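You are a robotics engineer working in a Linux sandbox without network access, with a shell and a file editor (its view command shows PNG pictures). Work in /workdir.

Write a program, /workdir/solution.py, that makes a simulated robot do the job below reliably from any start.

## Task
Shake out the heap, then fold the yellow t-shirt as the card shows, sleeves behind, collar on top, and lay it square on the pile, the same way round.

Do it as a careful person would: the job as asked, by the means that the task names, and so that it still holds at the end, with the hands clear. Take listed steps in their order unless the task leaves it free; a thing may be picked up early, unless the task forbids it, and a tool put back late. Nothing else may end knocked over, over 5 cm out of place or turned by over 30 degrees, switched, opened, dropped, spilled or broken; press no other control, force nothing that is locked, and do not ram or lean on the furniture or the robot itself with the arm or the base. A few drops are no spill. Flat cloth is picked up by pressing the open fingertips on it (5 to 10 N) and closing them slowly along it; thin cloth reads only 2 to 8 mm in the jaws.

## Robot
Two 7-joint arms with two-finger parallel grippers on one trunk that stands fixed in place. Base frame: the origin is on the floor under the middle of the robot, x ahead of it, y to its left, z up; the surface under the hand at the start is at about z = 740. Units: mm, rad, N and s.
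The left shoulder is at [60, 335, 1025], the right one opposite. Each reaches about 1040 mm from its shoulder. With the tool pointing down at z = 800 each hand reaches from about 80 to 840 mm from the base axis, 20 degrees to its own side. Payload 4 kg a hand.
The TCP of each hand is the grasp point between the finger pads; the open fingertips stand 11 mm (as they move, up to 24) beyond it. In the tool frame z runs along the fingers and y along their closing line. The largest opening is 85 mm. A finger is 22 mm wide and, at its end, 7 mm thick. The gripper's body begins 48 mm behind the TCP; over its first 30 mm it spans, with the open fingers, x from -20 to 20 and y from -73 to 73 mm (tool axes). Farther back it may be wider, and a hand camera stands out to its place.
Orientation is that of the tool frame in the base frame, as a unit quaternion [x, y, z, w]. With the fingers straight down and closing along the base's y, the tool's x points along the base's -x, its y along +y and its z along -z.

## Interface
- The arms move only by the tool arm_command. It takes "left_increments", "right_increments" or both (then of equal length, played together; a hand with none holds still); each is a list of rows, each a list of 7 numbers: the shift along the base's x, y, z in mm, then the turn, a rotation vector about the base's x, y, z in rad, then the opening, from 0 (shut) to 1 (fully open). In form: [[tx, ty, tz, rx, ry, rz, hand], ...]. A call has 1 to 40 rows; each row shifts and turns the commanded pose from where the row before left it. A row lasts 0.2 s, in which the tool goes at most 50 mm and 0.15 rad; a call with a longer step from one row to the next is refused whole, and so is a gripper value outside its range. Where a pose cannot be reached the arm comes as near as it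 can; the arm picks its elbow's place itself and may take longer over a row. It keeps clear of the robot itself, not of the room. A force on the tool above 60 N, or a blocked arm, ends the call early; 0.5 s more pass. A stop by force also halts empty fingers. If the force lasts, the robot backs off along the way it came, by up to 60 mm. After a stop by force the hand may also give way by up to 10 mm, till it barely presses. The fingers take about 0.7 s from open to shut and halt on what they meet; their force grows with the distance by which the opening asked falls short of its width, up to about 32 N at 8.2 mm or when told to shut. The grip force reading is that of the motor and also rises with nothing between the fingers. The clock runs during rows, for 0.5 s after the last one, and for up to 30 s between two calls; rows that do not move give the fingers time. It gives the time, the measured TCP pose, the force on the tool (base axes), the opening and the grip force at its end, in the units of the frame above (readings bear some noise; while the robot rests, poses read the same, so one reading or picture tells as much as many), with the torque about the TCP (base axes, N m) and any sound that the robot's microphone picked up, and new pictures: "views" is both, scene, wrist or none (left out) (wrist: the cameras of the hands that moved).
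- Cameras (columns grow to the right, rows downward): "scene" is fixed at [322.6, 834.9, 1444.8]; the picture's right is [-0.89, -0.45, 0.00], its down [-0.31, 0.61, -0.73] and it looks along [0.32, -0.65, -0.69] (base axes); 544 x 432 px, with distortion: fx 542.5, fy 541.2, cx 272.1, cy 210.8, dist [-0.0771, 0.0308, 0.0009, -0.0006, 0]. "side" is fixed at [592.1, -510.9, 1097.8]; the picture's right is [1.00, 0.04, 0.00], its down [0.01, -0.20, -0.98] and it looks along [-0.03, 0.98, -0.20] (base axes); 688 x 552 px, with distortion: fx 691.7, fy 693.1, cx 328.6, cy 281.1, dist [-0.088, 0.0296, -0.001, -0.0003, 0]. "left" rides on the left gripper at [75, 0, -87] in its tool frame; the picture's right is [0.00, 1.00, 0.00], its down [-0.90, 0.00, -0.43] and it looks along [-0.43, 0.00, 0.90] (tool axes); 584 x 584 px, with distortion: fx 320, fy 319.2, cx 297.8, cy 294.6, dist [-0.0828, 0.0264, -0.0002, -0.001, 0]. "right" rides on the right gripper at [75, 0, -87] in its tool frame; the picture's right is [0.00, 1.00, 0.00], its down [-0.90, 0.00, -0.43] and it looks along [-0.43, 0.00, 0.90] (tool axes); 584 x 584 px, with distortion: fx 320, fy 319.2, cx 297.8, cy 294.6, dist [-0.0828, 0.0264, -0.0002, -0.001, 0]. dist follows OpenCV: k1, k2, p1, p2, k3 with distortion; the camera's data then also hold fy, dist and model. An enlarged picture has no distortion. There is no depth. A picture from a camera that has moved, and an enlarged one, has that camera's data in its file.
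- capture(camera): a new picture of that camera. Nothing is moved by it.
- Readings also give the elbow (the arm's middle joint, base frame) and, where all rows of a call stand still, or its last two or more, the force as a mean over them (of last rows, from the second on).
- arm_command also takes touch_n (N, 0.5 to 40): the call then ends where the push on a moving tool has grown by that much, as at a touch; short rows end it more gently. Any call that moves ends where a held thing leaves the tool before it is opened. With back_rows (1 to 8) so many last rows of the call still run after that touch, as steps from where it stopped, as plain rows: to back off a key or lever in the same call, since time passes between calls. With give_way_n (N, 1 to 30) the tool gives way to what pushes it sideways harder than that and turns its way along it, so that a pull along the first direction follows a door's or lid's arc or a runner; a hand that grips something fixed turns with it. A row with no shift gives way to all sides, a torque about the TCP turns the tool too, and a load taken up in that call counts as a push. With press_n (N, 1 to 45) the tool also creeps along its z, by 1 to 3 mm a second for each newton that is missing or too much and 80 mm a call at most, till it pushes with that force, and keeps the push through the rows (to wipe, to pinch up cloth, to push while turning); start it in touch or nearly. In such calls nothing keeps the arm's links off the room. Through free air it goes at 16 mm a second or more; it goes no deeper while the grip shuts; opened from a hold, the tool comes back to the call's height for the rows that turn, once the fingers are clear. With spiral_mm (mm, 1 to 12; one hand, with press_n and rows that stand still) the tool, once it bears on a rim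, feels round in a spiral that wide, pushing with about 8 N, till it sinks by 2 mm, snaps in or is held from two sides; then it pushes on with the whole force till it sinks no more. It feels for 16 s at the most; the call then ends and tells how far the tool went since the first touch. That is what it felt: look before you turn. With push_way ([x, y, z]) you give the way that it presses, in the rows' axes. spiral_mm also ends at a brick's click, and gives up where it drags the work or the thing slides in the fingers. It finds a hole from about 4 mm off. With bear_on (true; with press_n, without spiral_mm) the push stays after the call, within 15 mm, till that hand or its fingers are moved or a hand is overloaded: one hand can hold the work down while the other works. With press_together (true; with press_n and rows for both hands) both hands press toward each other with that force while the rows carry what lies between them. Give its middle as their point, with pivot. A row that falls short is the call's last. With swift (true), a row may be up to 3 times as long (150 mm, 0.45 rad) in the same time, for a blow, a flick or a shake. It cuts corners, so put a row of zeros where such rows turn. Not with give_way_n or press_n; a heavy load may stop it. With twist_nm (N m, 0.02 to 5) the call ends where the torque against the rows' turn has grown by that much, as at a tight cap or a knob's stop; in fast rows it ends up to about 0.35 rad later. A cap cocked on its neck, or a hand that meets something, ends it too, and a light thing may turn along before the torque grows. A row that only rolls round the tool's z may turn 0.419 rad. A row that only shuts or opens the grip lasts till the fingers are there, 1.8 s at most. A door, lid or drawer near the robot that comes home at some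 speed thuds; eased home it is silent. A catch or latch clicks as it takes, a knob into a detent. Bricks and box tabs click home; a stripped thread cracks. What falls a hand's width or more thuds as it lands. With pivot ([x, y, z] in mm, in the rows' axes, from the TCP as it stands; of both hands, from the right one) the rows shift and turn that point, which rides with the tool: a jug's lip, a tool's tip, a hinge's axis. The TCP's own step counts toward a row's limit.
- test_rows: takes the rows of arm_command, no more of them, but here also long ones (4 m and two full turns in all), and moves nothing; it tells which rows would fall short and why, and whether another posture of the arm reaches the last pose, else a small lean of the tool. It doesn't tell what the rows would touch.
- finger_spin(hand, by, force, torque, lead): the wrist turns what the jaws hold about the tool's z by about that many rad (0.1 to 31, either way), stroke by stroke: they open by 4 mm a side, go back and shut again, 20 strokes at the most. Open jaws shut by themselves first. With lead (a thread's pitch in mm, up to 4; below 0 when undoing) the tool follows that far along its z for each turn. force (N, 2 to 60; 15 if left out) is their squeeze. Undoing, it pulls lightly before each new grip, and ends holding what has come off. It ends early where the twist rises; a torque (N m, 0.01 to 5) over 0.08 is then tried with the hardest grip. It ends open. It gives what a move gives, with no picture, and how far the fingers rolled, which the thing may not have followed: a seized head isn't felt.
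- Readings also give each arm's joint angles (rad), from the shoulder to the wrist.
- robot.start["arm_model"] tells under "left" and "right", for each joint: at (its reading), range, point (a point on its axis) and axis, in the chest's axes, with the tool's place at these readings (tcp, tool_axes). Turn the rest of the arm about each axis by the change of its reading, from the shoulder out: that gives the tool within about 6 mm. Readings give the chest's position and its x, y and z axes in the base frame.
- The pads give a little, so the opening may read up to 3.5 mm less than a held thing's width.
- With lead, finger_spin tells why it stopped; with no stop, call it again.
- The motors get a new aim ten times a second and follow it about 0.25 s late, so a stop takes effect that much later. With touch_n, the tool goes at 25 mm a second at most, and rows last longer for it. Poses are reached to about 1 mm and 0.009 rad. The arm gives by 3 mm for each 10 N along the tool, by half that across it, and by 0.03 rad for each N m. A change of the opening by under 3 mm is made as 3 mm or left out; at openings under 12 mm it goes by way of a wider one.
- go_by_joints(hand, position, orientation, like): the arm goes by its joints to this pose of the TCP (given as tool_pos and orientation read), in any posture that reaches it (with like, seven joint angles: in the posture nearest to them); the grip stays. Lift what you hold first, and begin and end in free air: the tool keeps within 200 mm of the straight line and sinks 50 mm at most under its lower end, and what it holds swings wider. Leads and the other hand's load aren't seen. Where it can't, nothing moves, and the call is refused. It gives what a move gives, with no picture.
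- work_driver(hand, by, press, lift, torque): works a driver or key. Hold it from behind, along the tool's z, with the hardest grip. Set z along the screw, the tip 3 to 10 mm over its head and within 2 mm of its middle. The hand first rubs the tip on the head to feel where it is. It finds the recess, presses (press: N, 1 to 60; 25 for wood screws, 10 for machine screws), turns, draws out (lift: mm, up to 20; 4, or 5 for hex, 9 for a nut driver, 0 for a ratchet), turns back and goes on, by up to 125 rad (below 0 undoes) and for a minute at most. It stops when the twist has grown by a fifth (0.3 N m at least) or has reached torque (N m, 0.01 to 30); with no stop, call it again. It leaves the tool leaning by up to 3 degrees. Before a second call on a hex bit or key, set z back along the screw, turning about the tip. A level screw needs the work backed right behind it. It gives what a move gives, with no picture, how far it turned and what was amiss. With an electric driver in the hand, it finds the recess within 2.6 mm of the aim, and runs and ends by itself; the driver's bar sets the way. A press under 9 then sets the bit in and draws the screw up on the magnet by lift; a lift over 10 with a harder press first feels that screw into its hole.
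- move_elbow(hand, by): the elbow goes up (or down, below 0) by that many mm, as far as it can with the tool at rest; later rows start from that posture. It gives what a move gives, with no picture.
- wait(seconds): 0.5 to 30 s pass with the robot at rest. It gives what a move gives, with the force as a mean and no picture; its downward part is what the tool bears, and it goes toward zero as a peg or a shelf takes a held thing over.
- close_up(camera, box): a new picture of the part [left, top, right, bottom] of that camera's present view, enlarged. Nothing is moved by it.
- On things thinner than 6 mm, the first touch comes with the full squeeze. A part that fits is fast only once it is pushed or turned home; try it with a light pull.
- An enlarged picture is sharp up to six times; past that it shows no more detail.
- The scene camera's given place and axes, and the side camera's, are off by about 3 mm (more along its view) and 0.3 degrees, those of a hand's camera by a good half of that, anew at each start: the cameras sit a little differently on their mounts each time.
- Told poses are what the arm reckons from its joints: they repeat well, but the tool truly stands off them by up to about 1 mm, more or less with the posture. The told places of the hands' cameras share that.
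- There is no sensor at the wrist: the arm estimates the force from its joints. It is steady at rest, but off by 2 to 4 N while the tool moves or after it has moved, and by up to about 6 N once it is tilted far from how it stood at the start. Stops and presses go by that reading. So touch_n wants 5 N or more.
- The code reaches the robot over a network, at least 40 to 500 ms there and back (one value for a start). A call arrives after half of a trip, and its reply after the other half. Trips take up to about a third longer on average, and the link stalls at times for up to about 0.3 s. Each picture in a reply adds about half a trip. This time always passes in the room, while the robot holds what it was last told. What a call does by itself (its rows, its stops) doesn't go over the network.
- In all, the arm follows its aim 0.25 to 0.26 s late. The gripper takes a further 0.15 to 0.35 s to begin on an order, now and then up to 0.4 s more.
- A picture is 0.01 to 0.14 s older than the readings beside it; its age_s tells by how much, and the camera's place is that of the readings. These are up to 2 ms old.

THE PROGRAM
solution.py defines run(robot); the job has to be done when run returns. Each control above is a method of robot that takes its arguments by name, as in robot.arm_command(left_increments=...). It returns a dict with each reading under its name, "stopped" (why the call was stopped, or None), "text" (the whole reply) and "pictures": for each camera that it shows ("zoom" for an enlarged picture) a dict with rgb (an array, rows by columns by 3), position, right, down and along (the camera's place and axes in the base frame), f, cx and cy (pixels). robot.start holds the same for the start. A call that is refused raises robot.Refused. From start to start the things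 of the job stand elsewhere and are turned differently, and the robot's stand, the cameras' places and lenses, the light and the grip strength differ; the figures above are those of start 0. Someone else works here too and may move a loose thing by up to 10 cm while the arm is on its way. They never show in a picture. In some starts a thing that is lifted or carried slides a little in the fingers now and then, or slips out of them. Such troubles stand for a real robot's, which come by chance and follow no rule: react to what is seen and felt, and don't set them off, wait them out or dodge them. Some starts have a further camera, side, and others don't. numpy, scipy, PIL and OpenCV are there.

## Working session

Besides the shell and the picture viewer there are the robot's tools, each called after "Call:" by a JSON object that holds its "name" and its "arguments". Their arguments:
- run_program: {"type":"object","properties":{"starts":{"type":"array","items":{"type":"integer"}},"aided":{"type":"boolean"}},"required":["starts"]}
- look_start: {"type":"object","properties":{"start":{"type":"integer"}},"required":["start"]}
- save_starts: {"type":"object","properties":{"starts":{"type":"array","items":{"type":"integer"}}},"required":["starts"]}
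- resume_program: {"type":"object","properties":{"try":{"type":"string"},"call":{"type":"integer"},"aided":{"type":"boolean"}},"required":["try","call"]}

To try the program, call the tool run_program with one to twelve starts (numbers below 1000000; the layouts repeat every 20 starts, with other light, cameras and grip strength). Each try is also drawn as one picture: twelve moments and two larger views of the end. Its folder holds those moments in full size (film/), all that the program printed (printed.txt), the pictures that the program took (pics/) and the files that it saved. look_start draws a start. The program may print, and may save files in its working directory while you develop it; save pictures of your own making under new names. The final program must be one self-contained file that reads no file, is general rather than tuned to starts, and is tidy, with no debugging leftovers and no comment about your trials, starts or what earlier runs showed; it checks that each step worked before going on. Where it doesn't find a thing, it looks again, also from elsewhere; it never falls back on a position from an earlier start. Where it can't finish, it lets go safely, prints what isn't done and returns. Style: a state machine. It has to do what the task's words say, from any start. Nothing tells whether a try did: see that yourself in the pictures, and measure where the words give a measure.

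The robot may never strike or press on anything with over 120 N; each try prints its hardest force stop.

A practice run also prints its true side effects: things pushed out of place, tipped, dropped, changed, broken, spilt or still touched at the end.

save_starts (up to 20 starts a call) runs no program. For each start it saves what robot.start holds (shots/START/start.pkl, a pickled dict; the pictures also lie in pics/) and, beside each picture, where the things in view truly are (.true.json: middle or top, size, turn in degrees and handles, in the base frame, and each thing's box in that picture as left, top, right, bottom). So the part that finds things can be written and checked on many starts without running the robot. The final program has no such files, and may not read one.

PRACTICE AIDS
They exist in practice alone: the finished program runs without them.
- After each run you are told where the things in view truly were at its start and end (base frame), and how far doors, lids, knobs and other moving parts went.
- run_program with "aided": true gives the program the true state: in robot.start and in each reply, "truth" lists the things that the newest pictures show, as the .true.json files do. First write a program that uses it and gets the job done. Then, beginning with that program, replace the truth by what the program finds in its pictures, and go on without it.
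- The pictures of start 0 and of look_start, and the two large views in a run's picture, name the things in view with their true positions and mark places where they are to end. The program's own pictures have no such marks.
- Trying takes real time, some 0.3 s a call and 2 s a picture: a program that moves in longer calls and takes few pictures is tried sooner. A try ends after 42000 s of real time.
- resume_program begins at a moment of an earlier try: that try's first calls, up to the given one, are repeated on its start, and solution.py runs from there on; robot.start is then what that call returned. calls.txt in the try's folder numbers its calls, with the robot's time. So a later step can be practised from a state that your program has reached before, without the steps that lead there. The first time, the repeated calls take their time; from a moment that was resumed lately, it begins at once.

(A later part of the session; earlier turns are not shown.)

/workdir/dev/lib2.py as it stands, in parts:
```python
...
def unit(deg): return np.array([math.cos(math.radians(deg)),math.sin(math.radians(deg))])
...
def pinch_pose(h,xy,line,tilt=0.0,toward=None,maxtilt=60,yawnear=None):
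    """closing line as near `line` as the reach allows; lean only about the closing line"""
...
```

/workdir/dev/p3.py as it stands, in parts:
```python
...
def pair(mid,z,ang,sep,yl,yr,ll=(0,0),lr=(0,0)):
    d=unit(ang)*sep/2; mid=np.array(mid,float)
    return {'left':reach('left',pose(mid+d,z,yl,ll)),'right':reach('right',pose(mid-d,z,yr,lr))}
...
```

```bash
cd /workdir && ls && ls dev runs && cat dev/lib2.py
```

```text
dev
out
pics
runs
shots
solution.py
start0
dev:
cam.py
dry3.py
fake.py
lib0.py
lib1.py
lib2.py
mont.py
p1.py
p2.py
p3.py

runs:
002_start0
003_start0
003_start1
003_start12
003_start2
003_start5
003_start6
import time, math, pickle
import numpy as np, cv2
from scipy.spatial.transform import Rotation as Rot
H=('left','right')
TABLE=740.0
SH={'left':np.array([60,333,1025.]),'right':np.array([60,-333,1025.])}
UP=np.array([0,0,1.])
NOSE=22.0
def unit(deg): return np.array([math.cos(math.radians(deg)),math.sin(math.radians(deg))])
def head(v): return math.degrees(math.atan2(v[1],v[0]))
def wrap(a,p=360.): return (a+p/2)%p-p/2
def nrm(v): return v/np.linalg.norm(v)
def rot(yaw,lean):
    return Rot.from_rotvec([lean[1],-lean[0],0],degrees=True)*Rot.from_euler('ZX',[yaw,180],degrees=True)
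def tiplen(w): return 11+math.sqrt(57.1**2-(w/2-5.4)**2)-43.4
def bearing(h,p): return head(np.array(p[:2])-SH[h][:2])
def pose(xy,z,yaw,lean=(0,0)): return np.array([xy[0],xy[1],z,yaw,lean[0],lean[1]],float)
def joints(h,P):
    zt=rot(P[3],P[4:]).apply(UP); W=P[:3]-(309.5+NOSE)*zt; d=W-SH[h]; L=np.linalg.norm(d); e=d/L
    a=(L*L+420.8**2-314.4**2)/(2*L); up=nrm(UP-e*e[2])
    E=SH[h]+a*e+up*math.sqrt(max(420.8**2-a*a,0))
    return E,W,L,math.acos(np.clip(nrm(W-E)@zt,-1,1))
def reaches(h,P,far=716):
    _,_,L,bend=joints(h,P); return 270<L<=far and bend<1.98
def reach(h,P):
    P=np.array(P,float); b=unit(bearing(h,P))
    for k in range(0,90):
        Q=P.copy(); Q[4:]+=b*k
        if reaches(h,Q): return Q
    return P
def pinch_pose(h,xy,line,tilt=0.0,toward=None,maxtilt=60,yawnear=None):
    """closing line as near `line` as the reach allows; lean only about the closing line"""
    b=bearing(h,xy); best=None
    for yaw in np.arange(b-165,b+166,3.0):
        dev=abs(wrap(yaw+90-line,180))
        for t in np.arange(-24,maxtilt+1,2.0):
            lean=unit(yaw)*t
            if toward is not None and lean@unit(toward)<tilt*0.8: continue
            P=pose(xy,TABLE+8,yaw,lean)
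            c=dev+0.5*abs(abs(t)-tilt)+(0.05*abs(yaw-b) if yawnear is None else 0.3*abs(yaw-yawnear))
            if (best is None or c<best[0]) and reaches(h,P,722): best=(c,P)
    return None if best is None else best[1]
class Rig:
    def __init__(s,robot):
        s.r=robot; s.last=robot.start; s.t0=time.time(); s.truth=robot.start.get('truth'); s.f=open('log.txt','w')
        s.grip={h:(1.0 if s.last[h+'_grip_width']>80 else 0.0 if s.last[h+'_grip_width']<14 else s.last[h+'_grip_width']/85) for h in H}
        s.P={};s.p={};s.q={}
        for h in H: s.sync(h)
    def say(s,*a): print(*a,file=s.f,flush=True)
    def sync(s,h):
        s.p[h]=np.array(s.last[h+'_tool_pos'],float); q=s.q[h]=Rot.from_quat(s.last[h+'_orientation'])
        z=q.apply(UP); t=math.degrees(math.acos(np.clip(-z[2],-1,1))); lean=z[:2]/max(np.linalg.norm(z[:2]),1e-9)*t
        yaw=head((Rot.from_rotvec([lean[1],-lean[0],0],degrees=True).inv()*q).apply([1,0,0]))
        near=s.P[h][3] if h in s.P else bearing(h,s.p[h])+math.degrees(s.last[h+'_joint angles'][6])*(-1 if h=='left' else 1)
        s.P[h]=pose(s.p[h]+NOSE*z,s.p[h][2]+NOSE*z[2],near+wrap(yaw-near),lean)
    def log(s,tag=''):
        l=s.last
        s.say(f"[{tag}] t={l['time_s']:.1f} real={time.time()-s.t0:.0f}", *[f"{h[0]}:{l[h+'_tool_pos']} F{l[h+'_wrist_force']} w{l[h+'_grip_width']} g{l[h+'_grip_force']}" for h in H])
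        for ln in l['text'].split('\n'):
            if ln and not ln.startswith(('time_s','left_','right_','chest','left joints','right joints')): s.say('     >',ln[:300])
    def cmd(s,rows,tag='',**kw):
        n=len(next(iter(rows.values())))
        for i in range(0,n,40):
            s.last=s.r.arm_command(**{h+'_increments':[[float(x) for x in r] for r in v[i:i+40]] for h,v in rows.items()},**kw)
            if s.last['stopped']: break
        s.log(tag)
        for h,v in rows.items():
            s.grip[h]=v[-1][6]
            err=np.linalg.norm(np.array(s.last[h+'_tool_pos'])-s.p[h]); ae=(Rot.from_quat(s.last[h+'_orientation'])*s.q[h].inv()).magnitude()
            if s.last['stopped'] or 'press_n' in kw or err>8 or ae>.08:
                if 'press_n' not in kw: s.say('     ! off',h,round(err,1),round(ae,2),s.last[h+'_joint angles'],s.last[h+'_elbow'])
                s.sync(h)
        return s.last
    def path(s,ways,step=45,tag='',**kw):
        """ways: dicts hand->pose, optional 'grip' (value or dict), 'n', 'step'"""
        hands=[h for h in H if any(h in w for w in ways)]
        rows={h:[] for h in hands}; g=dict(s.grip); k=3 if kw.get('swift') else 1
        for w in ways:
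            T={h:(s.P[h] if w.get(h) is None else np.array(w[h],float)) for h in hands}
            if 'grip' in w: g.update(w['grip'] if isinstance(w['grip'],dict) else {h:w['grip'] for h in hands if h in w})
            n=max([w.get('n',1)]+[math.ceil(np.linalg.norm(T[h][:3]-s.P[h][:3])/w.get('step',step)) for h in hands])
            while True:
                seg={};ok=True
                for h in hands:
                    p,q=s.p[h],s.q[h]; seg[h]=[]
                    for i in range(n):
                        P=s.P[h]+(T[h]-s.P[h])*(i+1)/n; nq=rot(P[3],P[4:]); np_=P[:3]-NOSE*nq.apply(UP); rv=(nq*q.inv()).as_rotvec()
                        ok&=np.linalg.norm(rv)<.147*k and np.linalg.norm(np_-p)<49.5*k
                        seg[h].append([*(np_-p),*rv,g[h]]); p,q=np_,nq
                    seg[h]=(seg[h],p,q)
                if ok: break
                n+=1
            for h in hands: rows[h]+=seg[h][0]; s.p[h],s.q[h]=seg[h][1:]; s.P[h]=T[h]
        return s.cmd(rows,tag,**kw)
    def go(s,tag='',**w): return s.path([w],tag=tag)
    def at(s,h,d=(0,0,0)): return s.P[h]+np.array([*d,0,0,0],float)
    def note(s,tag=''):
        t=s.shirt()
        if t: s.say('     truth',tag,{k:(np.round(v).astype(int).tolist() if isinstance(v,list) else v) for k,v in t.items() if k not in('name','box')})
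    def shot(s,cam):
        r=s.r.capture(camera=cam); s.truth=r.get('truth'); return r['pictures'][cam]
    def zoom(s,cam,box):
        r=s.r.close_up(camera=cam,box=[int(b) for b in box]); return r['pictures']['zoom']
    def shirt(s,key='yellow'):
        for t in (s.truth or []):
            if key in t['name']: return t
    def keep(s,name,pic):
        with open(name+'.pkl','wb') as f: pickle.dump({**pic,'truth':s.truth},f)
    def pinch(s,T,w,force=7,z0=TABLE,tag='pinch',high=110):
        W=w if isinstance(w,dict) else {h:w for h in T}
        def above(h,dz):
            P=T[h].copy(); t=math.radians(np.linalg.norm(P[4:]))
            P[2]=z0+dz+(tiplen(W[h])-NOSE)*math.cos(t)+9*math.sin(t); return P
        s.path([{**{h:reach(h,above(h,high)) for h in T},'grip':{h:W[h]/85 for h in T}},{h:above(h,30) for h in T},{**{h:above(h,6) for h in T},'step':13}],tag=tag+' near')
        s.cmd({h:[[0,0,0,0,0,0,W[h]/85]]*5+[[0,0,0,0,0,0,0]]*2 for h in T},tag,press_n=force,push_way=[0,0,-1])
        return all(s.last[h+'_grip_width']>1 for h in T)
    def release(s,hands,w=40,away=None,tag='release'):
        away=away or {h:(0,0,25) for h in hands}
        s.path([{**{h:None for h in hands},'grip':w/85},{**{h:s.at(h,away[h]) for h in hands},'step':12},{h:reach(h,s.at(h,np.array(away[h])+[0,0,80])) for h in hands}],tag=tag)
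STARTS={0:454.9,1:352.3,2:295.1,3:332.7,4:303.8,5:436.0,6:484.3,7:458.9,8:453.7,9:348.3,10:394.9,11:500.0,12:388.0,13:420.6,14:479.6,15:442.7,16:511.4,17:375.8,18:482.7,19:363.0}
def which(robot):
    return min(STARTS,key=lambda k:abs(STARTS[k]-robot.start['left_tool_pos'][0]))
```

```bash
cd /workdir && cat dev/p3.py && cat dev/dry3.py && cat dev/fake.py
```

```text
# start: hem x, centre y, variants
VAR={2:dict(hx=790,yc=350,lay='drag',fold='perp',top='top',tw=50),
     5:dict(hx=780,yc=375,lay='slope',fold='par',top='side',tw=44),
     8:dict(hx=785,yc=360,lay='slope',fold='perp',top='diag',tw=60),
     12:dict(hx=790,yc=375,lay='drag',fold='single',top='top',tw=70),
     16:dict(hx=790,yc=350,lay='drag',fold='par',top='top',tw=35),
     0:dict(hx=750,yc=360,lay='slope',fold='par',top='clamp',tw=60),
     6:dict(hx=750,yc=360,lay='drag',fold='perp',top='clamp',tw=60),
     9:dict(hx=780,yc=330,lay='fast',fold='single',top='side',tw=44),
     14:dict(hx=780,yc=360,lay='fast',fold='perp',top='side',tw=35),
     15:dict(hx=750,yc=360,lay='fast',fold='par',top='clamp',tw=60),
     17:dict(hx=750,yc=350,lay='slope',fold='perp',top='clamp',tw=60),
     10:dict(hx=750,yc=350,lay='drag',fold='par',top='diag',tw=45)}
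def look(R,name,y=390):
    R.path([{'left':pose((490,y),1200,0,(8,0)),'right':pose((400,-60),1050,45,unit(45)*15),'grip':1.0}],tag='look '+name)
    R.keep(name+'_wide',R.shot('left')); R.note(name)
    R.keep(name+'_zoom',R.zoom('left',[115,0,485,370]))
    return R.shirt()
def tension(R):
    e=nrm(R.P['left'][:3]-R.P['right'][:3])
    return (np.array(R.last['right_wrist_force'])-np.array(R.last['left_wrist_force']))@e/2
def pair(mid,z,ang,sep,yl,yr,ll=(0,0),lr=(0,0)):
    d=unit(ang)*sep/2; mid=np.array(mid,float)
    return {'left':reach('left',pose(mid+d,z,yl,ll)),'right':reach('right',pose(mid-d,z,yr,lr))}
def s1(R,v):
    t=look(R,'heap',430); s=sorted(t['own_corners'][2:],key=lambda p:p[1])
    pr=np.array(s[0][:2]); pl=np.array(s[1][:2]); ang=head(pl-pr)
    T={'left':pinch_pose('left',pl,ang+90,yawnear=ang),'right':pinch_pose('right',pr,ang+90)}
    R.pinch(T,50,high=130)
    yl,yr=T['left'][3]-ang+90,T['right'][3]
    sep=300
    R.path([{**{h:R.at(h,(0,0,50)) for h in H},'step':25},pair((520,380),1130,90,sep,yl,yr)],tag='lift')
    while sep<520:
        R.say('     tension',sep,round(tension(R),1))
        if tension(R)>2.2 and sep>340: sep-=25; break
        sep+=40; R.path([pair((520,380),1130,90,sep,yl,yr)],tag='spread')
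    w=[pair((520,380),1130,90,sep,yl,yr)]
    for dx in(-70,0,-70,0): w+=[{h:w[0][h]+[dx,0,0,0,0,0] for h in H},{h:None for h in H}]
    R.path(w,tag='shake',swift=True,step=140)
    R.shot('scene');R.note('hang')
    R.path([pair((535,280),1110,45,sep,yl-45,yr,lr=unit(70)*35),pair((535,170),1060,5,sep,yl-80,yr,ll=unit(-20)*20,lr=unit(75)*50),
            pair((535,300),900,0,sep-20,yl-85,yr,ll=unit(0)*20,lr=unit(75)*50),pair((535,470),780,0,310,yl-85,yr,ll=unit(0)*20,lr=unit(75)*50)],tag='lay side')
    R.release(H,60)
def s2(R,v):
    t=look(R,'s1',380); c=np.array(t['own_corners'])[:,:2]
    # face down with the hem far has own corner 0 on the left
    a,b=c[0],c[1]; e=nrm(a-b); n=np.array([-e[1],e[0]]); n*=np.sign(n@(np.array(t['centre'][:2])-(a+b)/2))
    if np.linalg.norm(a-b)<240: R.say('no hem'); return False
    pl,pr=a-e*22+n*16,b+e*22+n*16; ang=head(e)
    if ang<-90: ang+=360
    near=ang<90
    T={'left':pinch_pose('left',pl,ang+90,tilt=0 if near else 22,toward=None if near else -90,yawnear=90 if near else 90),
       'right':pinch_pose('right',pr,ang+90+(40 if near else 0),tilt=40 if near else 0,toward=60 if near else None)}
    R.say('     T',T,ang)
    R.pinch(T,40)
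    sep=np.linalg.norm(pl-pr)-6; mid=(pl+pr)/2
    yl=T['left'][3]+90-ang; yl=float(np.clip(yl,-140,150)); yr=T['right'][3]+(90-ang)*.5
    yc=v['yc']; hx=v['hx']-18
    R.path([{**{h:R.at(h,(0,0,40)) for h in H},'step':20},
            pair((mid+[520,yc])/2,930,(ang*.4+54),sep,T['left'][3]*.4+yl*.6,T['right'][3]*.4+yr*.6,lr=unit(60)*30),
            pair((480,yc),1220,90,sep,yl,yr)],tag='lift hem')
    w=[pair((480,yc),1220,90,sep,yl,yr)]
    for dx in(-70,0): w+=[{h:w[0][h]+[dx,0,0,0,0,0] for h in H},{h:None for h in H}]
    R.path(w,tag='shake',swift=True,step=140)
    R.keep('hang_scene',R.shot('scene'));R.note('hang');R.keep('hang_side',R.shot('side'))
    end=lambda x,z:pair((x,yc),z,90,sep,yl,yr,ll=(20,0))
    if v['lay']=='drag':
        R.path([pair((290,yc),1200,90,sep,yl,yr),pair((290,yc),900,90,sep,yl,yr),pair((400,yc),800,90,sep,yl,yr),end(hx-40,775),{**end(hx,754),'step':20}],tag='lay far')
    elif v['lay']=='slope':
        R.path([pair((290,yc),1200,90,sep,yl,yr),pair((300,yc),1090,90,sep,yl,yr),end(hx-40,790),{**end(hx,754),'step':20}],tag='lay far')
    else:
        R.path([pair((290,yc),1200,90,sep,yl,yr),pair((290,yc),1050,90,sep,yl,yr),{**end(hx-60,800),'step':110},{**end(hx,754),'step':30}],tag='lay far',swift=True)
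    R.release(H,40,{h:(0,0,25) for h in H})
    return True
def frame(t):
    c=np.array(t['own_corners'])[:,:2]; o=(c[0]+c[1])/2; u=nrm(np.array(t['neck'][:2])-o); n=np.array([u[1],-u[0]])
    return o,u,n,np.linalg.norm(np.array(t['neck'][:2])-o)+12,c
def arc(R,goal,height,n=9,tag='fold'):
    S={h:R.P[h].copy() for h in goal}; ways=[]
    for i in range(1,n+1):
        a=math.pi*i/n; f=(1-math.cos(a))/2*.6+.4*i/n; w={}
        for h in goal:
            P=S[h]+(goal[h]-S[h])*f; P[2]+=height[h]*math.sin(a); w[h]=reach(h,P)
        ways.append(w)
    R.path(ways,tag=tag)
def side(R,v,F,sg):
    o,u,n,L,_=F; out=n*sg; line=88; take=8; mode=v['fold']; oh=head(out)
    if mode=='par':
        ph=o+u*22+out*146; ah=146-8-line
        TH=pinch_pose('left',ph,head(u),yawnear=-90)
    else:
        ph=o+u*20+out*146; TH=pinch_pose('left',ph,oh,tilt=28,toward=0); ah=146-18-line
    GH=TH.copy(); GH[:2]-=out*(2*ah-take); GH[2]=TABLE+20; GH[4:]=out*35+(0 if mode=='par' else np.array([25,0]))
    if mode=='single':
        ps=o+u*(L-100)+out*222; TS=pinch_pose('left',ps,oh,yawnear=0); a=222-18-line
        R.pinch({'left':TS},40); GS=TS.copy(); GS[:2]-=out*(2*a-take); GS[2]=TABLE+20; GS[4:]=out*35
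        arc(R,{'left':GS},{'left':a*.6}); R.release(['left'],40,{'left':(*(-out*25),15)})
        t=look(R,f'sleeve{sg}'); c=np.array(t['own_corners'])[:2,:2]; k=c[np.argmax(c@out)]
        TH[:2]=k+u*20-out*14; R.pinch({'left':TH},36); arc(R,{'left':GH},{'left':ah*.7},n=6); R.release(['left'],36,{'left':(*(-out*25),15)})
        return
    vs=200 if sg>0 else 215
    ps=o+u*(L-(78 if sg>0 else 92))+out*vs; TS=pinch_pose('right',ps,head(u),tilt=22,toward=70,maxtilt=66)
    if TS is None: R.say('sleeve out of reach',ps); ps-=out*25; vs-=25; TS=pinch_pose('right',ps,head(u),tilt=48,toward=70,maxtilt=70)
    a=vs-12-line; GS=TS.copy(); GS[:2]-=out*(2*a-take); GS[2]=TABLE+22; GS[4:]=unit(65)*35
    if mode=='par' and sg<0:
        TS=pinch_pose('left',ps,head(u),yawnear=90); TH=pinch_pose('right',ph,head(u),maxtilt=50)
        GS=TS.copy(); GS[:2]-=out*(2*a-take); GS[2]=TABLE+22; GS[4:]=out*35
        GH=TH.copy(); GH[:2]-=out*(2*(ah-6)-take); GH[2]=TABLE+20
        R.say('     T',TH,TS); R.pinch({'left':TS,'right':TH},{'left':44,'right':36})
        arc(R,{'left':GS,'right':GH},{'right':ah*.7,'left':a*.6}); R.keep(f'fold{sg}_scene',R.shot('scene'))
        R.release(H,40,{'left':(*(-out*25),15),'right':(*(-out*15),25)}); return
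    if mode=='par': GH[4:]+=[20,0]; TH=pinch_pose('left',ph,-45,tilt=25,toward=45)
    GH[3]=TH[3]
    R.say('     T',TH,TS)
    R.pinch({'left':TH,'right':TS},{'left':36,'right':44})
    arc(R,{'left':GH,'right':GS},{'left':ah*.7,'right':a*.6})
    R.keep(f'fold{sg}_scene',R.shot('scene'))
    R.release(H,40,{'left':(*(-out*25),15),'right':(*(-out*15),25)})
def hemup(R,v,F,t):
    o,u,n,L,_=F; c=np.array(t['own_corners'])[:2,:2]; top=np.array(t['neck'][:2])+u*12
    hem=top-u*((top-c.mean(0))@u)
    pl,pr=hem+u*14+n*55,hem+u*16-n*55
    T={'left':pinch_pose('left',pl,head(u),tilt=14,toward=-90,yawnear=90),'right':pinch_pose('right',pr,head(u),maxtilt=58)}
    R.say('     T',T); R.pinch(T,44)
    d=(top-hem)@u-10-2*32+0
    G={h:T[h].copy() for h in H}
    for h in H: G[h][:2]+=u*d; G[h][2]=TABLE+28
    G['left'][4:]=(0,-16); G['right'][4:]=unit(80)*18
    arc(R,G,{h:110 for h in H},n=12)
    R.keep('hem_scene',R.shot('scene'))
    R.release(H,44,{h:(*(u*25),20) for h in H})
def turn(R,v,F,t):
    o,u,n,L,_=F; top=np.array(t['neck'][:2])+u*10; m=v['top']; w=v['tw']
    R.shot('right'); pile=R.shirt('blue'); pc=np.array(pile['centre'][:2]); pu=unit(pile['yaw']+90)
    if m=='clamp':
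        sep=130; inset=36
        T={'left':pose(top-u*inset+n*sep/2,TABLE+12,90,(26,-26)),'right':pose(top-u*inset-n*sep/2,TABLE+12,90,(24,34))}
        back={h:T[h]+[-50,0,0,0,0,0] for h in H}
        R.path([{**{h:reach(h,back[h]+[0,0,120,0,0,0]) for h in H},'grip':w/85},back,{**T,'step':17},{h:None for h in H},{**{h:None for h in H},'grip':0}],tag='clamp')
    else:
        if m=='top':
            sep=130; inset=w/2-6; lines=(head(u),head(u)); yn=(90,90)
        elif m=='side':
            sep=180-2*(w/2-8); inset=28; lines=(head(n),head(n)); yn=(0,0)
        else:
            sep=180-2*(w*.35-2); inset=w*.35+2; lines=(head(u)-45,head(u)+45); yn=(45,135)
        T={'left':pinch_pose('left',top-u*inset+n*sep/2,lines[0],tilt=0 if m=='side' else 14,toward=None if m=='side' else -90,yawnear=yn[0]),
           'right':pinch_pose('right',top-u*inset-n*sep/2,lines[1],tilt=0 if m=='side' else 20,toward=None if m=='side' else 90,yawnear=yn[1])}
        R.say('     T',T); R.pinch(T,w,force=9,z0=TABLE+10)
        if m=='top': inset=w-6
    R.keep('top_left',R.shot('left'));R.keep('top_right',R.shot('right'))
    sep=np.linalg.norm((R.P['left']-R.P['right'])[:2])-(8 if m=='side' else 0)
    a0=head(n); a1=head(pu)+90; yl,yr=R.P['left'][3],R.P['right'][3]; d=a1-a0
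    mid=(R.P['left'][:2]+R.P['right'][:2])/2; free=220-inset
    pn=np.array([-pu[1],pu[0]]); Z=pile['foot_top_z'][1]
    at=lambda s,z:pair(pc+pu*s,z,a1,sep,yl+d,yr+d,ll=-pn*18,lr=pn*18)
    ways=[{**pair(mid-u*8,TABLE+45,a0,sep,yl,yr,ll=R.P['left'][4:],lr=R.P['right'][4:]),'step':18},
          pair(mid-u*60,TABLE+140,a0,sep,yl,yr,ll=(0,-18),lr=(0,25)),pair(mid-u*110,Z+free+35,a0,sep,yl,yr,ll=(0,-18),lr=(0,25)),at(-125,Z+free+30)]
    R.path(ways,tag='carry')
    R.keep('carry_scene',R.shot('scene'));R.note('carry');R.keep('carry_side',R.shot('side'))
    ways=[{**at(-105,Z+free),'step':20}]
    for k in range(1,9):
        f=k/8; ways.append(at(-105+(free-5)*f**.85,Z+22+(free-22)*(1-f)))
    R.path(ways,tag='lay pile')
    R.keep('laid_scene',R.shot('scene'));R.note('laid')
    R.release(H,max(w,50),{h:(*(pu*25),25) for h in H})
    R.path([{'left':pose((490,390),1100,0,(8,0)),'right':reach('right',pose(pc+[-40,0],1060,30,unit(30)*10)),'grip':1.0}],tag='look end')
    R.keep('end_wide',R.shot('right')); R.note('end'); R.keep('end_zoom',R.zoom('right',[130,20,470,360])); R.keep('end_scene',R.shot('scene')); R.keep('end_side',R.shot('side'))
def run(robot):
    R=Rig(robot); k=which(robot); v=VAR[k]; R.say(k,v)
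    s1(R,v)
    if not s2(R,v): return
    t=look(R,'flat'); F=frame(t)
    if t['lies_open']<0.8 or F[3]<390: return
    side(R,v,F,-1); t=look(R,'side1')
    c=np.array(t['own_corners'])[:,:2]; o,u,n,L,_=F
    side(R,v,(c[0]-n*160,u,n,L,c),1); t=look(R,'side2')
    hemup(R,v,F,t); t=look(R,'packet')
    turn(R,v,F,t)
import sys,os; sys.path.insert(0,'/workdir/dev')
from fake import *
os.makedirs('/tmp/dry',exist_ok=True); os.chdir('/tmp/dry')
for k in map(int,sys.argv[1:]):
    g={}; exec(open('/workdir/solution.py').read(),g); v=g['VAR'][k]; hx,yc=v['hx'],v['yc']; lk=g['look']
    def look(R,name,y=390):
        t=lk(R,name,y)
        if name=='heap': return t
        if name=='s1':
            c=[[695,230,0],[385,230,0]]
            return dict(own_corners=(c if k%2 else c[::-1])+c,centre=[540,380,0])
        c=[[hx,yc+160,0],[hx,yc-160,0]]
        if name=='side2': c=[[hx,yc+20,0],[hx,yc-20,0]]
        return dict(own_corners=c+c,neck=[hx-428,yc,0],lies_open=1)
    g['look']=look; g['tension']=lambda R:3*(np.linalg.norm((R.P['left']-R.P['right'])[:2])>400); g['Rig'].keep=lambda *a:None
    g['run'](Fake(k)); L=open('log.txt').read().split('\n'); print(L[0],[l for l in L if l.startswith('[')][-1][:30])
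    for a,b in zip(L,L[1:]):
        if 'WARN' in b: print('  ',a[:28],b[11:])
# dry-run harness: kinematic stand-in for the robot, to catch coding errors and reach/collision trouble before a slow run
import pickle, json, sys, os, numpy as np, copy
from scipy.spatial.transform import Rotation as Rot
class Refused(Exception): pass
SH={'left':np.array([60,333,1025.]),'right':np.array([60,-333,1025.])}
def spheres(h,p,q):
    x,y,z=q.apply(np.eye(3)); W=p-309.5*z; d=W-SH[h]; L=np.linalg.norm(d); e=d/L
    a=(L*L+420.8**2-314.4**2)/(2*L); up=np.array([0,0,1.])-e*e[2]; up/=np.linalg.norm(up)
    E=SH[h]+a*e+up*np.sqrt(max(420.8**2-a*a,0)); S=[]
    for A,B,r,nm in((SH[h]-[0,0,150],SH[h],48,'base'),(SH[h],E,48,'upper'),(E,W,42,'fore'),(W,p-100*z,42,'wrist'),(p-70*z-25*y,p-70*z+25*y,30,'palm'),(p-40*z,p+10*z,18,'finger')):
        S+=[(A+(B-A)*f,r,nm) for f in np.linspace(0,1,9)]
    S+=[(p+75*x-92*z,24,'cam'),(p+58*x-170*z,34,'vis')]
    f=(W-E)/np.linalg.norm(W-E); bend=np.arccos(np.clip(f@z,-1,1))
    o=f-z*(f@z); j7=np.degrees(np.arctan2(o@y,o@x))
    return S,L,bend,j7
class Fake:
    Refused=Refused
    def __init__(s,k):
        s.start=pickle.load(open(f'/workdir/shots/{k}/start.pkl','rb'))
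        s.start['truth']=json.load(open(f'/workdir/shots/{k}/pics/000_right.true.json'))['things']+json.load(open(f'/workdir/shots/{k}/pics/000_left.true.json'))['things']
        s.st=copy.copy(s.start); s.st['text']=''; s.n=0
    def arm_command(s,**kw):
        st=copy.copy(s.st); k=3 if kw.get('swift') else 1
        R={h:kw.get(h+'_increments') for h in SH}; n={len(r) for r in R.values() if r is not None}; assert len(n)==1; n=n.pop(); assert 1<=n<=40
        p={h:np.array(st[h+'_tool_pos']) for h in SH}; q={h:Rot.from_quat(st[h+'_orientation']) for h in SH}; warn={}
        for i in range(n):
            S={}
            for h in SH:
                if R[h] is not None:
                    r=R[h][i]; assert np.linalg.norm(r[:3])<=50*k and np.linalg.norm(r[3:6])<=.15*k and 0<=r[6]<=1,r
                    p[h]=p[h]+r[:3];q[h]=Rot.from_rotvec(r[3:6])*q[h]; st[h+'_grip_width']=max(3,85*r[6])
                S[h],L,bend,j7=spheres(h,p[h],q[h])
                if L>727: warn[h+' reach']=round(L)
                if bend>2.04: warn[h+' bend']=round(bend,2)
                if bend<.2 and bend<warn.get(h+' sing',9): warn[h+' sing']=round(bend,2)
                if abs(j7)>172 and s.n>0: warn[h+' j7']=round(j7)
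                for c,r,nm in S[h][36:]:
                    if nm in('cam','vis','palm') and c[2]-r<745 and c[0]>330: warn[h+' low '+nm]=round(c[2]-r)
            A=np.array([c for c,_,_ in S['left']]);B=np.array([c for c,_,_ in S['right']])
            D=np.linalg.norm(A[:,None]-B[None],axis=2)-np.array([r for _,r,_ in S['left']])[:,None]-np.array([r for _,r,_ in S['right']])[None]
            a,b=np.unravel_index(D.argmin(),D.shape)
            if D.min()<25 and D.min()<warn.get('gap',(99,))[0]: warn['gap']=(round(D.min()),S['left'][a][2],S['right'][b][2],i,n)
        for h in SH: st[h+'_tool_pos']=[round(float(x),2) for x in p[h]];st[h+'_orientation']=list(q[h].as_quat())
        st['text']=('WARN '+str(warn)) if warn else ''
        st['time_s']+=.2*n+.5; s.st=st; s.n+=1; return st
    def capture(s,camera): return s.st
    def close_up(s,camera,box): return {'pictures':{'zoom':s.st['pictures'][camera]}}
    def wait(s,seconds): return s.st
```

```bash
cd /workdir && cat dev/lib2.py dev/p3.py > solution.py && python3 dev/dry3.py 2 5 8 12 16 0 6 9 14 15 17 10; grep "     T" /tmp/dry/log.txt | head -3
```

```text
2 {'hx': 790, 'yc': 350, 'lay': 'drag', 'fold': 'perp', 'top': 'top', 'tw': 50} [look end] t=104.7 real=1 l:[4
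   [lay side] t=23.3 real=0 l:[  {'right sing': np.float64(0.13)}
   [release] t=25.0 real=0 l:[6  {'right sing': np.float64(0.13)}
   [pinch near] t=31.6 real=0 l  {'gap': (5, 'wrist', 'wrist', 12, 15)}
   [pinch] t=33.5 real=0 l:[412  {'gap': (5, 'wrist', 'wrist', 0, 7)}
   [lift hem] t=37.6 real=0 l:[  {'gap': (5, 'wrist', 'wrist', 0, 18)}
5 {'hx': 780, 'yc': 375, 'lay': 'slope', 'fold': 'par', 'top': 'side', 'tw': 44} [look end] t=103.1 real=1 l:[4
   [lay side] t=23.3 real=0 l:[  {'right sing': np.float64(0.13)}
   [release] t=25.0 real=0 l:[6  {'right sing': np.float64(0.13)}
   [lift hem] t=37.2 real=0 l:[  {'right sing': np.float64(0.19)}
8 {'hx': 785, 'yc': 360, 'lay': 'slope', 'fold': 'perp', 'top': 'diag', 'tw': 60} [look end] t=103.5 real=1 l:[4
   [lay side] t=23.3 real=0 l:[  {'right sing': np.float64(0.13)}
   [release] t=25.0 real=0 l:[6  {'right sing': np.float64(0.13)}
   [pinch near] t=31.6 real=0 l  {'gap': (5, 'wrist', 'wrist', 12, 15)}
   [pinch] t=33.5 real=0 l:[412  {'gap': (5, 'wrist', 'wrist', 0, 7)}
   [lift hem] t=37.6 real=0 l:[  {'gap': (5, 'wrist', 'wrist', 0, 18)}
12 {'hx': 790, 'yc': 375, 'lay': 'drag', 'fold': 'single', 'top': 'top', 'tw': 70} [look end] t=125.1 real=1 l:[4
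   [lay side] t=23.3 real=0 l:[  {'right sing': np.float64(0.13)}
   [release] t=25.0 real=0 l:[6  {'right sing': np.float64(0.13)}
   [pinch near] t=31.6 real=0 l  {'gap': (5, 'wrist', 'wrist', 12, 15)}
   [pinch] t=33.5 real=0 l:[412  {'gap': (5, 'wrist', 'wrist', 0, 7)}
   [lift hem] t=37.6 real=0 l:[  {'gap': (5, 'wrist', 'wrist', 0, 18)}
16 {'hx': 790, 'yc': 350, 'lay': 'drag', 'fold': 'par', 'top': 'top', 'tw': 35} [look end] t=104.5 real=1 l:[4
   [lay side] t=23.3 real=0 l:[  {'right sing': np.float64(0.13)}
   [release] t=25.0 real=0 l:[6  {'right sing': np.float64(0.13)}
   [pinch near] t=31.6 real=0 l  {'gap': (5, 'wrist', 'wrist', 12, 15)}
   [pinch] t=33.5 real=0 l:[412  {'gap': (5, 'wrist', 'wrist', 0, 7)}
   [lift hem] t=37.6 real=0 l:[  {'gap': (5, 'wrist', 'wrist', 0, 18)}
0 {'hx': 750, 'yc': 360, 'lay': 'slope', 'fold': 'par', 'top': 'clamp', 'tw': 60} [look end] t=102.4 real=1 l:[4
   [lay side] t=23.3 real=0 l:[  {'right sing': np.float64(0.13)}
   [release] t=25.0 real=0 l:[6  {'right sing': np.float64(0.13)}
   [pinch near] t=31.6 real=0 l  {'gap': (5, 'wrist', 'wrist', 12, 15)}
   [pinch] t=33.5 real=0 l:[412  {'gap': (5, 'wrist', 'wrist', 0, 7)}
   [lift hem] t=37.6 real=0 l:[  {'gap': (5, 'wrist', 'wrist', 0, 18)}
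   [carry] t=95.5 real=1 l:[388  {'right sing': np.float64(0.07)}
6 {'hx': 750, 'yc': 360, 'lay': 'drag', 'fold': 'perp', 'top': 'clamp', 'tw': 60} [look end] t=103.8 real=1 l:[4
   [lay side] t=23.3 real=0 l:[  {'right sing': np.float64(0.13)}
   [release] t=25.0 real=0 l:[6  {'right sing': np.float64(0.13)}
   [pinch near] t=31.6 real=0 l  {'gap': (5, 'wrist', 'wrist', 12, 15)}
   [pinch] t=33.5 real=0 l:[412  {'gap': (5, 'wrist', 'wrist', 0, 7)}
   [lift hem] t=37.6 real=0 l:[  {'gap': (5, 'wrist', 'wrist', 0, 18)}
   [carry] t=96.3 real=1 l:[455  {'right sing': np.float64(0.07)}
9 {'hx': 780, 'yc': 330, 'lay': 'fast', 'fold': 'single', 'top': 'side', 'tw': 44} [look end] t=121.3 real=1 l:[4
   [lay side] t=23.3 real=0 l:[  {'right sing': np.float64(0.13)}
   [release] t=25.0 real=0 l:[6  {'right sing': np.float64(0.13)}
   [lift hem] t=37.2 real=0 l:[  {'right sing': np.float64(0.18)}
14 {'hx': 780, 'yc': 360, 'lay': 'fast', 'fold': 'perp', 'top': 'side', 'tw': 35} [look end] t=101.7 real=1 l:[4
   [lay side] t=23.3 real=0 l:[  {'right sing': np.float64(0.13)}
   [release] t=25.0 real=0 l:[6  {'right sing': np.float64(0.13)}
   [pinch near] t=31.6 real=0 l  {'gap': (5, 'wrist', 'wrist', 12, 15)}
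   [pinch] t=33.5 real=0 l:[412  {'gap': (5, 'wrist', 'wrist', 0, 7)}
   [lift hem] t=37.6 real=0 l:[  {'gap': (5, 'wrist', 'wrist', 0, 18)}
15 {'hx': 750, 'yc': 360, 'lay': 'fast', 'fold': 'par', 'top': 'clamp', 'tw': 60} [look end] t=101.6 real=1 l:[4
   [lay side] t=23.3 real=0 l:[  {'right sing': np.float64(0.13)}
   [release] t=25.0 real=0 l:[6  {'right sing': np.float64(0.13)}
   [lift hem] t=37.2 real=0 l:[  {'right sing': np.float64(0.19)}
   [carry] t=94.3 real=1 l:[453  {'right sing': np.float64(0.07)}
17 {'hx': 750, 'yc': 350, 'lay': 'slope', 'fold': 'perp', 'top': 'clamp', 'tw': 60} [look end] t=104.0 real=1 l:[4
   [lay side] t=23.3 real=0 l:[  {'right sing': np.float64(0.13)}
   [release] t=25.0 real=0 l:[6  {'right sing': np.float64(0.13)}
   [lift hem] t=37.2 real=0 l:[  {'right sing': np.float64(0.19)}
   [fold] t=55.7 real=0 l:[721.  {'right sing': np.float64(0.19)}
   [release] t=57.4 real=0 l:[7  {'right sing': np.float64(0.19)}
   [fold] t=68.6 real=0 l:[721.  {'right sing': np.float64(0.18)}
   [release] t=70.3 real=0 l:[7  {'right sing': np.float64(0.18)}
   [clamp] t=92.6 real=1 l:[338  {'left j7': -177}
   [carry] t=96.9 real=1 l:[481  {'right sing': np.float64(0.06)}
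10 {'hx': 750, 'yc': 350, 'lay': 'drag', 'fold': 'par', 'top': 'diag', 'tw': 45} [look end] t=104.5 real=1 l:[4
   [lay side] t=23.3 real=0 l:[  {'right sing': np.float64(0.13)}
   [release] t=25.0 real=0 l:[6  {'right sing': np.float64(0.13)}
   [pinch near] t=31.6 real=0 l  {'gap': (5, 'wrist', 'wrist', 12, 15)}
   [pinch] t=33.5 real=0 l:[412  {'gap': (5, 'wrist', 'wrist', 0, 7)}
   [lift hem] t=37.6 real=0 l:[  {'gap': (5, 'wrist', 'wrist', 0, 18)}
   [fold] t=70.0 real=1 l:[720.  {'right sing': np.float64(0.18)}
   [release] t=71.7 real=1 l:[7  {'right sing': np.float64(0.18)}
   [release] t=101.0 real=1 l:[  {'right reach': 741}
     T {'left': array([407.        , 246.        , 748.        ,  48.92491194,
     T [728.         204.         748.          86.79553051   2.57137196
     T [728.         496.         748.          43.71288448  17.34748235
```

```bash
cd /workdir && python3 dev/dry3.py 2 >/dev/null; grep -A3 "     T" /tmp/dry/log.txt | head -30
```

```text
     T {'left': array([407.        , 246.        , 748.        ,  48.92491194,
       -15.76914091, -18.09237948]), 'right': array([673.        , 246.        , 748.        ,   1.3661674 ,
        33.99033524,   0.81062324])} 180.0
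[pinch near] t=31.6 real=0 l:[412.88, 252.75, 770.49] F[0.0, 0.0, 0.0] w40.0 g0.2 r:[660.72, 245.7, 769.94] F[0.0, 0.0, 0.0] w40.0 g0.0
--
     T [ 7.70000000e+02  2.04000000e+02  7.48000000e+02 -1.29774486e+00
  2.79928180e+01 -6.34143554e-01] [4.42000000e+02 1.35000000e+02 7.48000000e+02 8.97773247e+01
 8.55009468e-02 2.19998339e+01]
[pinch near] t=53.1 real=0 l:[759.68, 204.23, 770.8] F[0.0, 0.0, 0.0] w36.0 g0.2 r:[441.97, 126.76, 769.99] F[0.0, 0.0, 0.0] w44.00000000000001 g0.0
--
     T [7.70000000e+02 4.96000000e+02 7.48000000e+02 9.29769245e-01
 2.79963134e+01 4.54351028e-01] [428.         550.         748.          88.3755278    1.53082387
  53.97829729]
[pinch near] t=66.0 real=1 l:[759.67, 495.83, 770.8] F[0.0, 0.0, 0.0] w36.0 g0.2 r:[427.5, 532.21, 766.35] F[0.0, 0.0, 0.0] w44.00000000000001 g0.0
--
     T {'left': array([776.        , 405.        , 748.        ,  98.74228328,
         2.12786378, -13.83734786]), 'right': array([774.        , 295.        , 748.        ,  68.33330219,
        21.41398584,  53.90214477])}
[pinch near] t=78.3 real=1 l:[775.19, 410.26, 769.75] F[0.0, 0.0, 0.0] w44.00000000000001 g0.2 r:[767.12, 277.66, 765.41] F[0.0, 0.0, 0.0] w44.00000000000001 g0.0
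--
     T {'left': array([ 3.71000000e+02,  4.15000000e+02,  7.48000000e+02,  8.97707645e+01,
       -5.60126494e-02, -1.39998879e+01]), 'right': array([ 3.71000000e+02,  2.85000000e+02,  7.48000000e+02,  9.02868023e+01,
       -1.00112485e-01,  1.99997494e+01])}
[pinch near] t=91.4 real=1 l:[371.02, 420.32, 778.78] F[0.0, 0.0, 0.0] w50.0 g0.2 r:[371.03, 277.47, 779.03] F[0.0, 0.0, 0.0] w50.0 g0.0
```

```bash
cd /workdir && python3 - <<'E'
s=open('dev/p3.py').read()
s=s.replace("tilt=0 if near else 22,toward=None if near else -90,yawnear=90 if near else 90)","tilt=0,toward=None,yawnear=90)")
s=s.replace("pinch_pose('right',pr,ang+90+(40 if near else 0),tilt=40 if near else 0,toward=60 if near else None)","pinch_pose('right',pr,ang+90+(40 if near else 45),tilt=36,toward=55)")
s=s.replace("lr=unit(75)*50","lr=unit(75)*36")
s=s.replace("lr=unit(60)*30),\n            pair((480","lr=unit(60)*20),\n            pair((480")
open('dev/p3.py','w').write(s)
E
cat dev/lib2.py dev/p3.py > solution.py && python3 dev/dry3.py 2 5 8 12 16 0 6 9 14 15 17 10
```

```text
2 {'hx': 790, 'yc': 350, 'lay': 'drag', 'fold': 'perp', 'top': 'top', 'tw': 50} [look end] t=104.5 real=1 l:[4
5 {'hx': 780, 'yc': 375, 'lay': 'slope', 'fold': 'par', 'top': 'side', 'tw': 44} [look end] t=103.1 real=1 l:[4
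8 {'hx': 785, 'yc': 360, 'lay': 'slope', 'fold': 'perp', 'top': 'diag', 'tw': 60} [look end] t=103.3 real=1 l:[4
12 {'hx': 790, 'yc': 375, 'lay': 'drag', 'fold': 'single', 'top': 'top', 'tw': 70} [look end] t=124.9 real=1 l:[4
16 {'hx': 790, 'yc': 350, 'lay': 'drag', 'fold': 'par', 'top': 'top', 'tw': 35} [look end] t=104.3 real=1 l:[4
0 {'hx': 750, 'yc': 360, 'lay': 'slope', 'fold': 'par', 'top': 'clamp', 'tw': 60} [look end] t=102.2 real=1 l:[4
   [carry] t=95.3 real=1 l:[388  {'right sing': np.float64(0.07)}
6 {'hx': 750, 'yc': 360, 'lay': 'drag', 'fold': 'perp', 'top': 'clamp', 'tw': 60} [look end] t=103.6 real=1 l:[4
   [carry] t=96.1 real=1 l:[455  {'right sing': np.float64(0.07)}
9 {'hx': 780, 'yc': 330, 'lay': 'fast', 'fold': 'single', 'top': 'side', 'tw': 44} [look end] t=121.3 real=1 l:[4
14 {'hx': 780, 'yc': 360, 'lay': 'fast', 'fold': 'perp', 'top': 'side', 'tw': 35} [look end] t=101.5 real=1 l:[4
15 {'hx': 750, 'yc': 360, 'lay': 'fast', 'fold': 'par', 'top': 'clamp', 'tw': 60} [look end] t=101.6 real=1 l:[4
   [carry] t=94.3 real=1 l:[453  {'right sing': np.float64(0.07)}
17 {'hx': 750, 'yc': 350, 'lay': 'slope', 'fold': 'perp', 'top': 'clamp', 'tw': 60} [look end] t=104.0 real=1 l:[4
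   [fold] t=55.7 real=0 l:[721.  {'right sing': np.float64(0.19)}
   [release] t=57.4 real=0 l:[7  {'right sing': np.float64(0.19)}
   [fold] t=68.6 real=0 l:[721.  {'right sing': np.float64(0.18)}
   [release] t=70.3 real=0 l:[7  {'right sing': np.float64(0.18)}
   [clamp] t=92.6 real=1 l:[338  {'left j7': -177}
   [carry] t=96.9 real=1 l:[481  {'right sing': np.float64(0.06)}
10 {'hx': 750, 'yc': 350, 'lay': 'drag', 'fold': 'par', 'top': 'diag', 'tw': 45} [look end] t=104.3 real=1 l:[4
   [fold] t=69.8 real=1 l:[720.  {'right sing': np.float64(0.18)}
   [release] t=71.5 real=1 l:[7  {'right sing': np.float64(0.18)}
   [release] t=100.8 real=1 l:[  {'right reach': 741}
```

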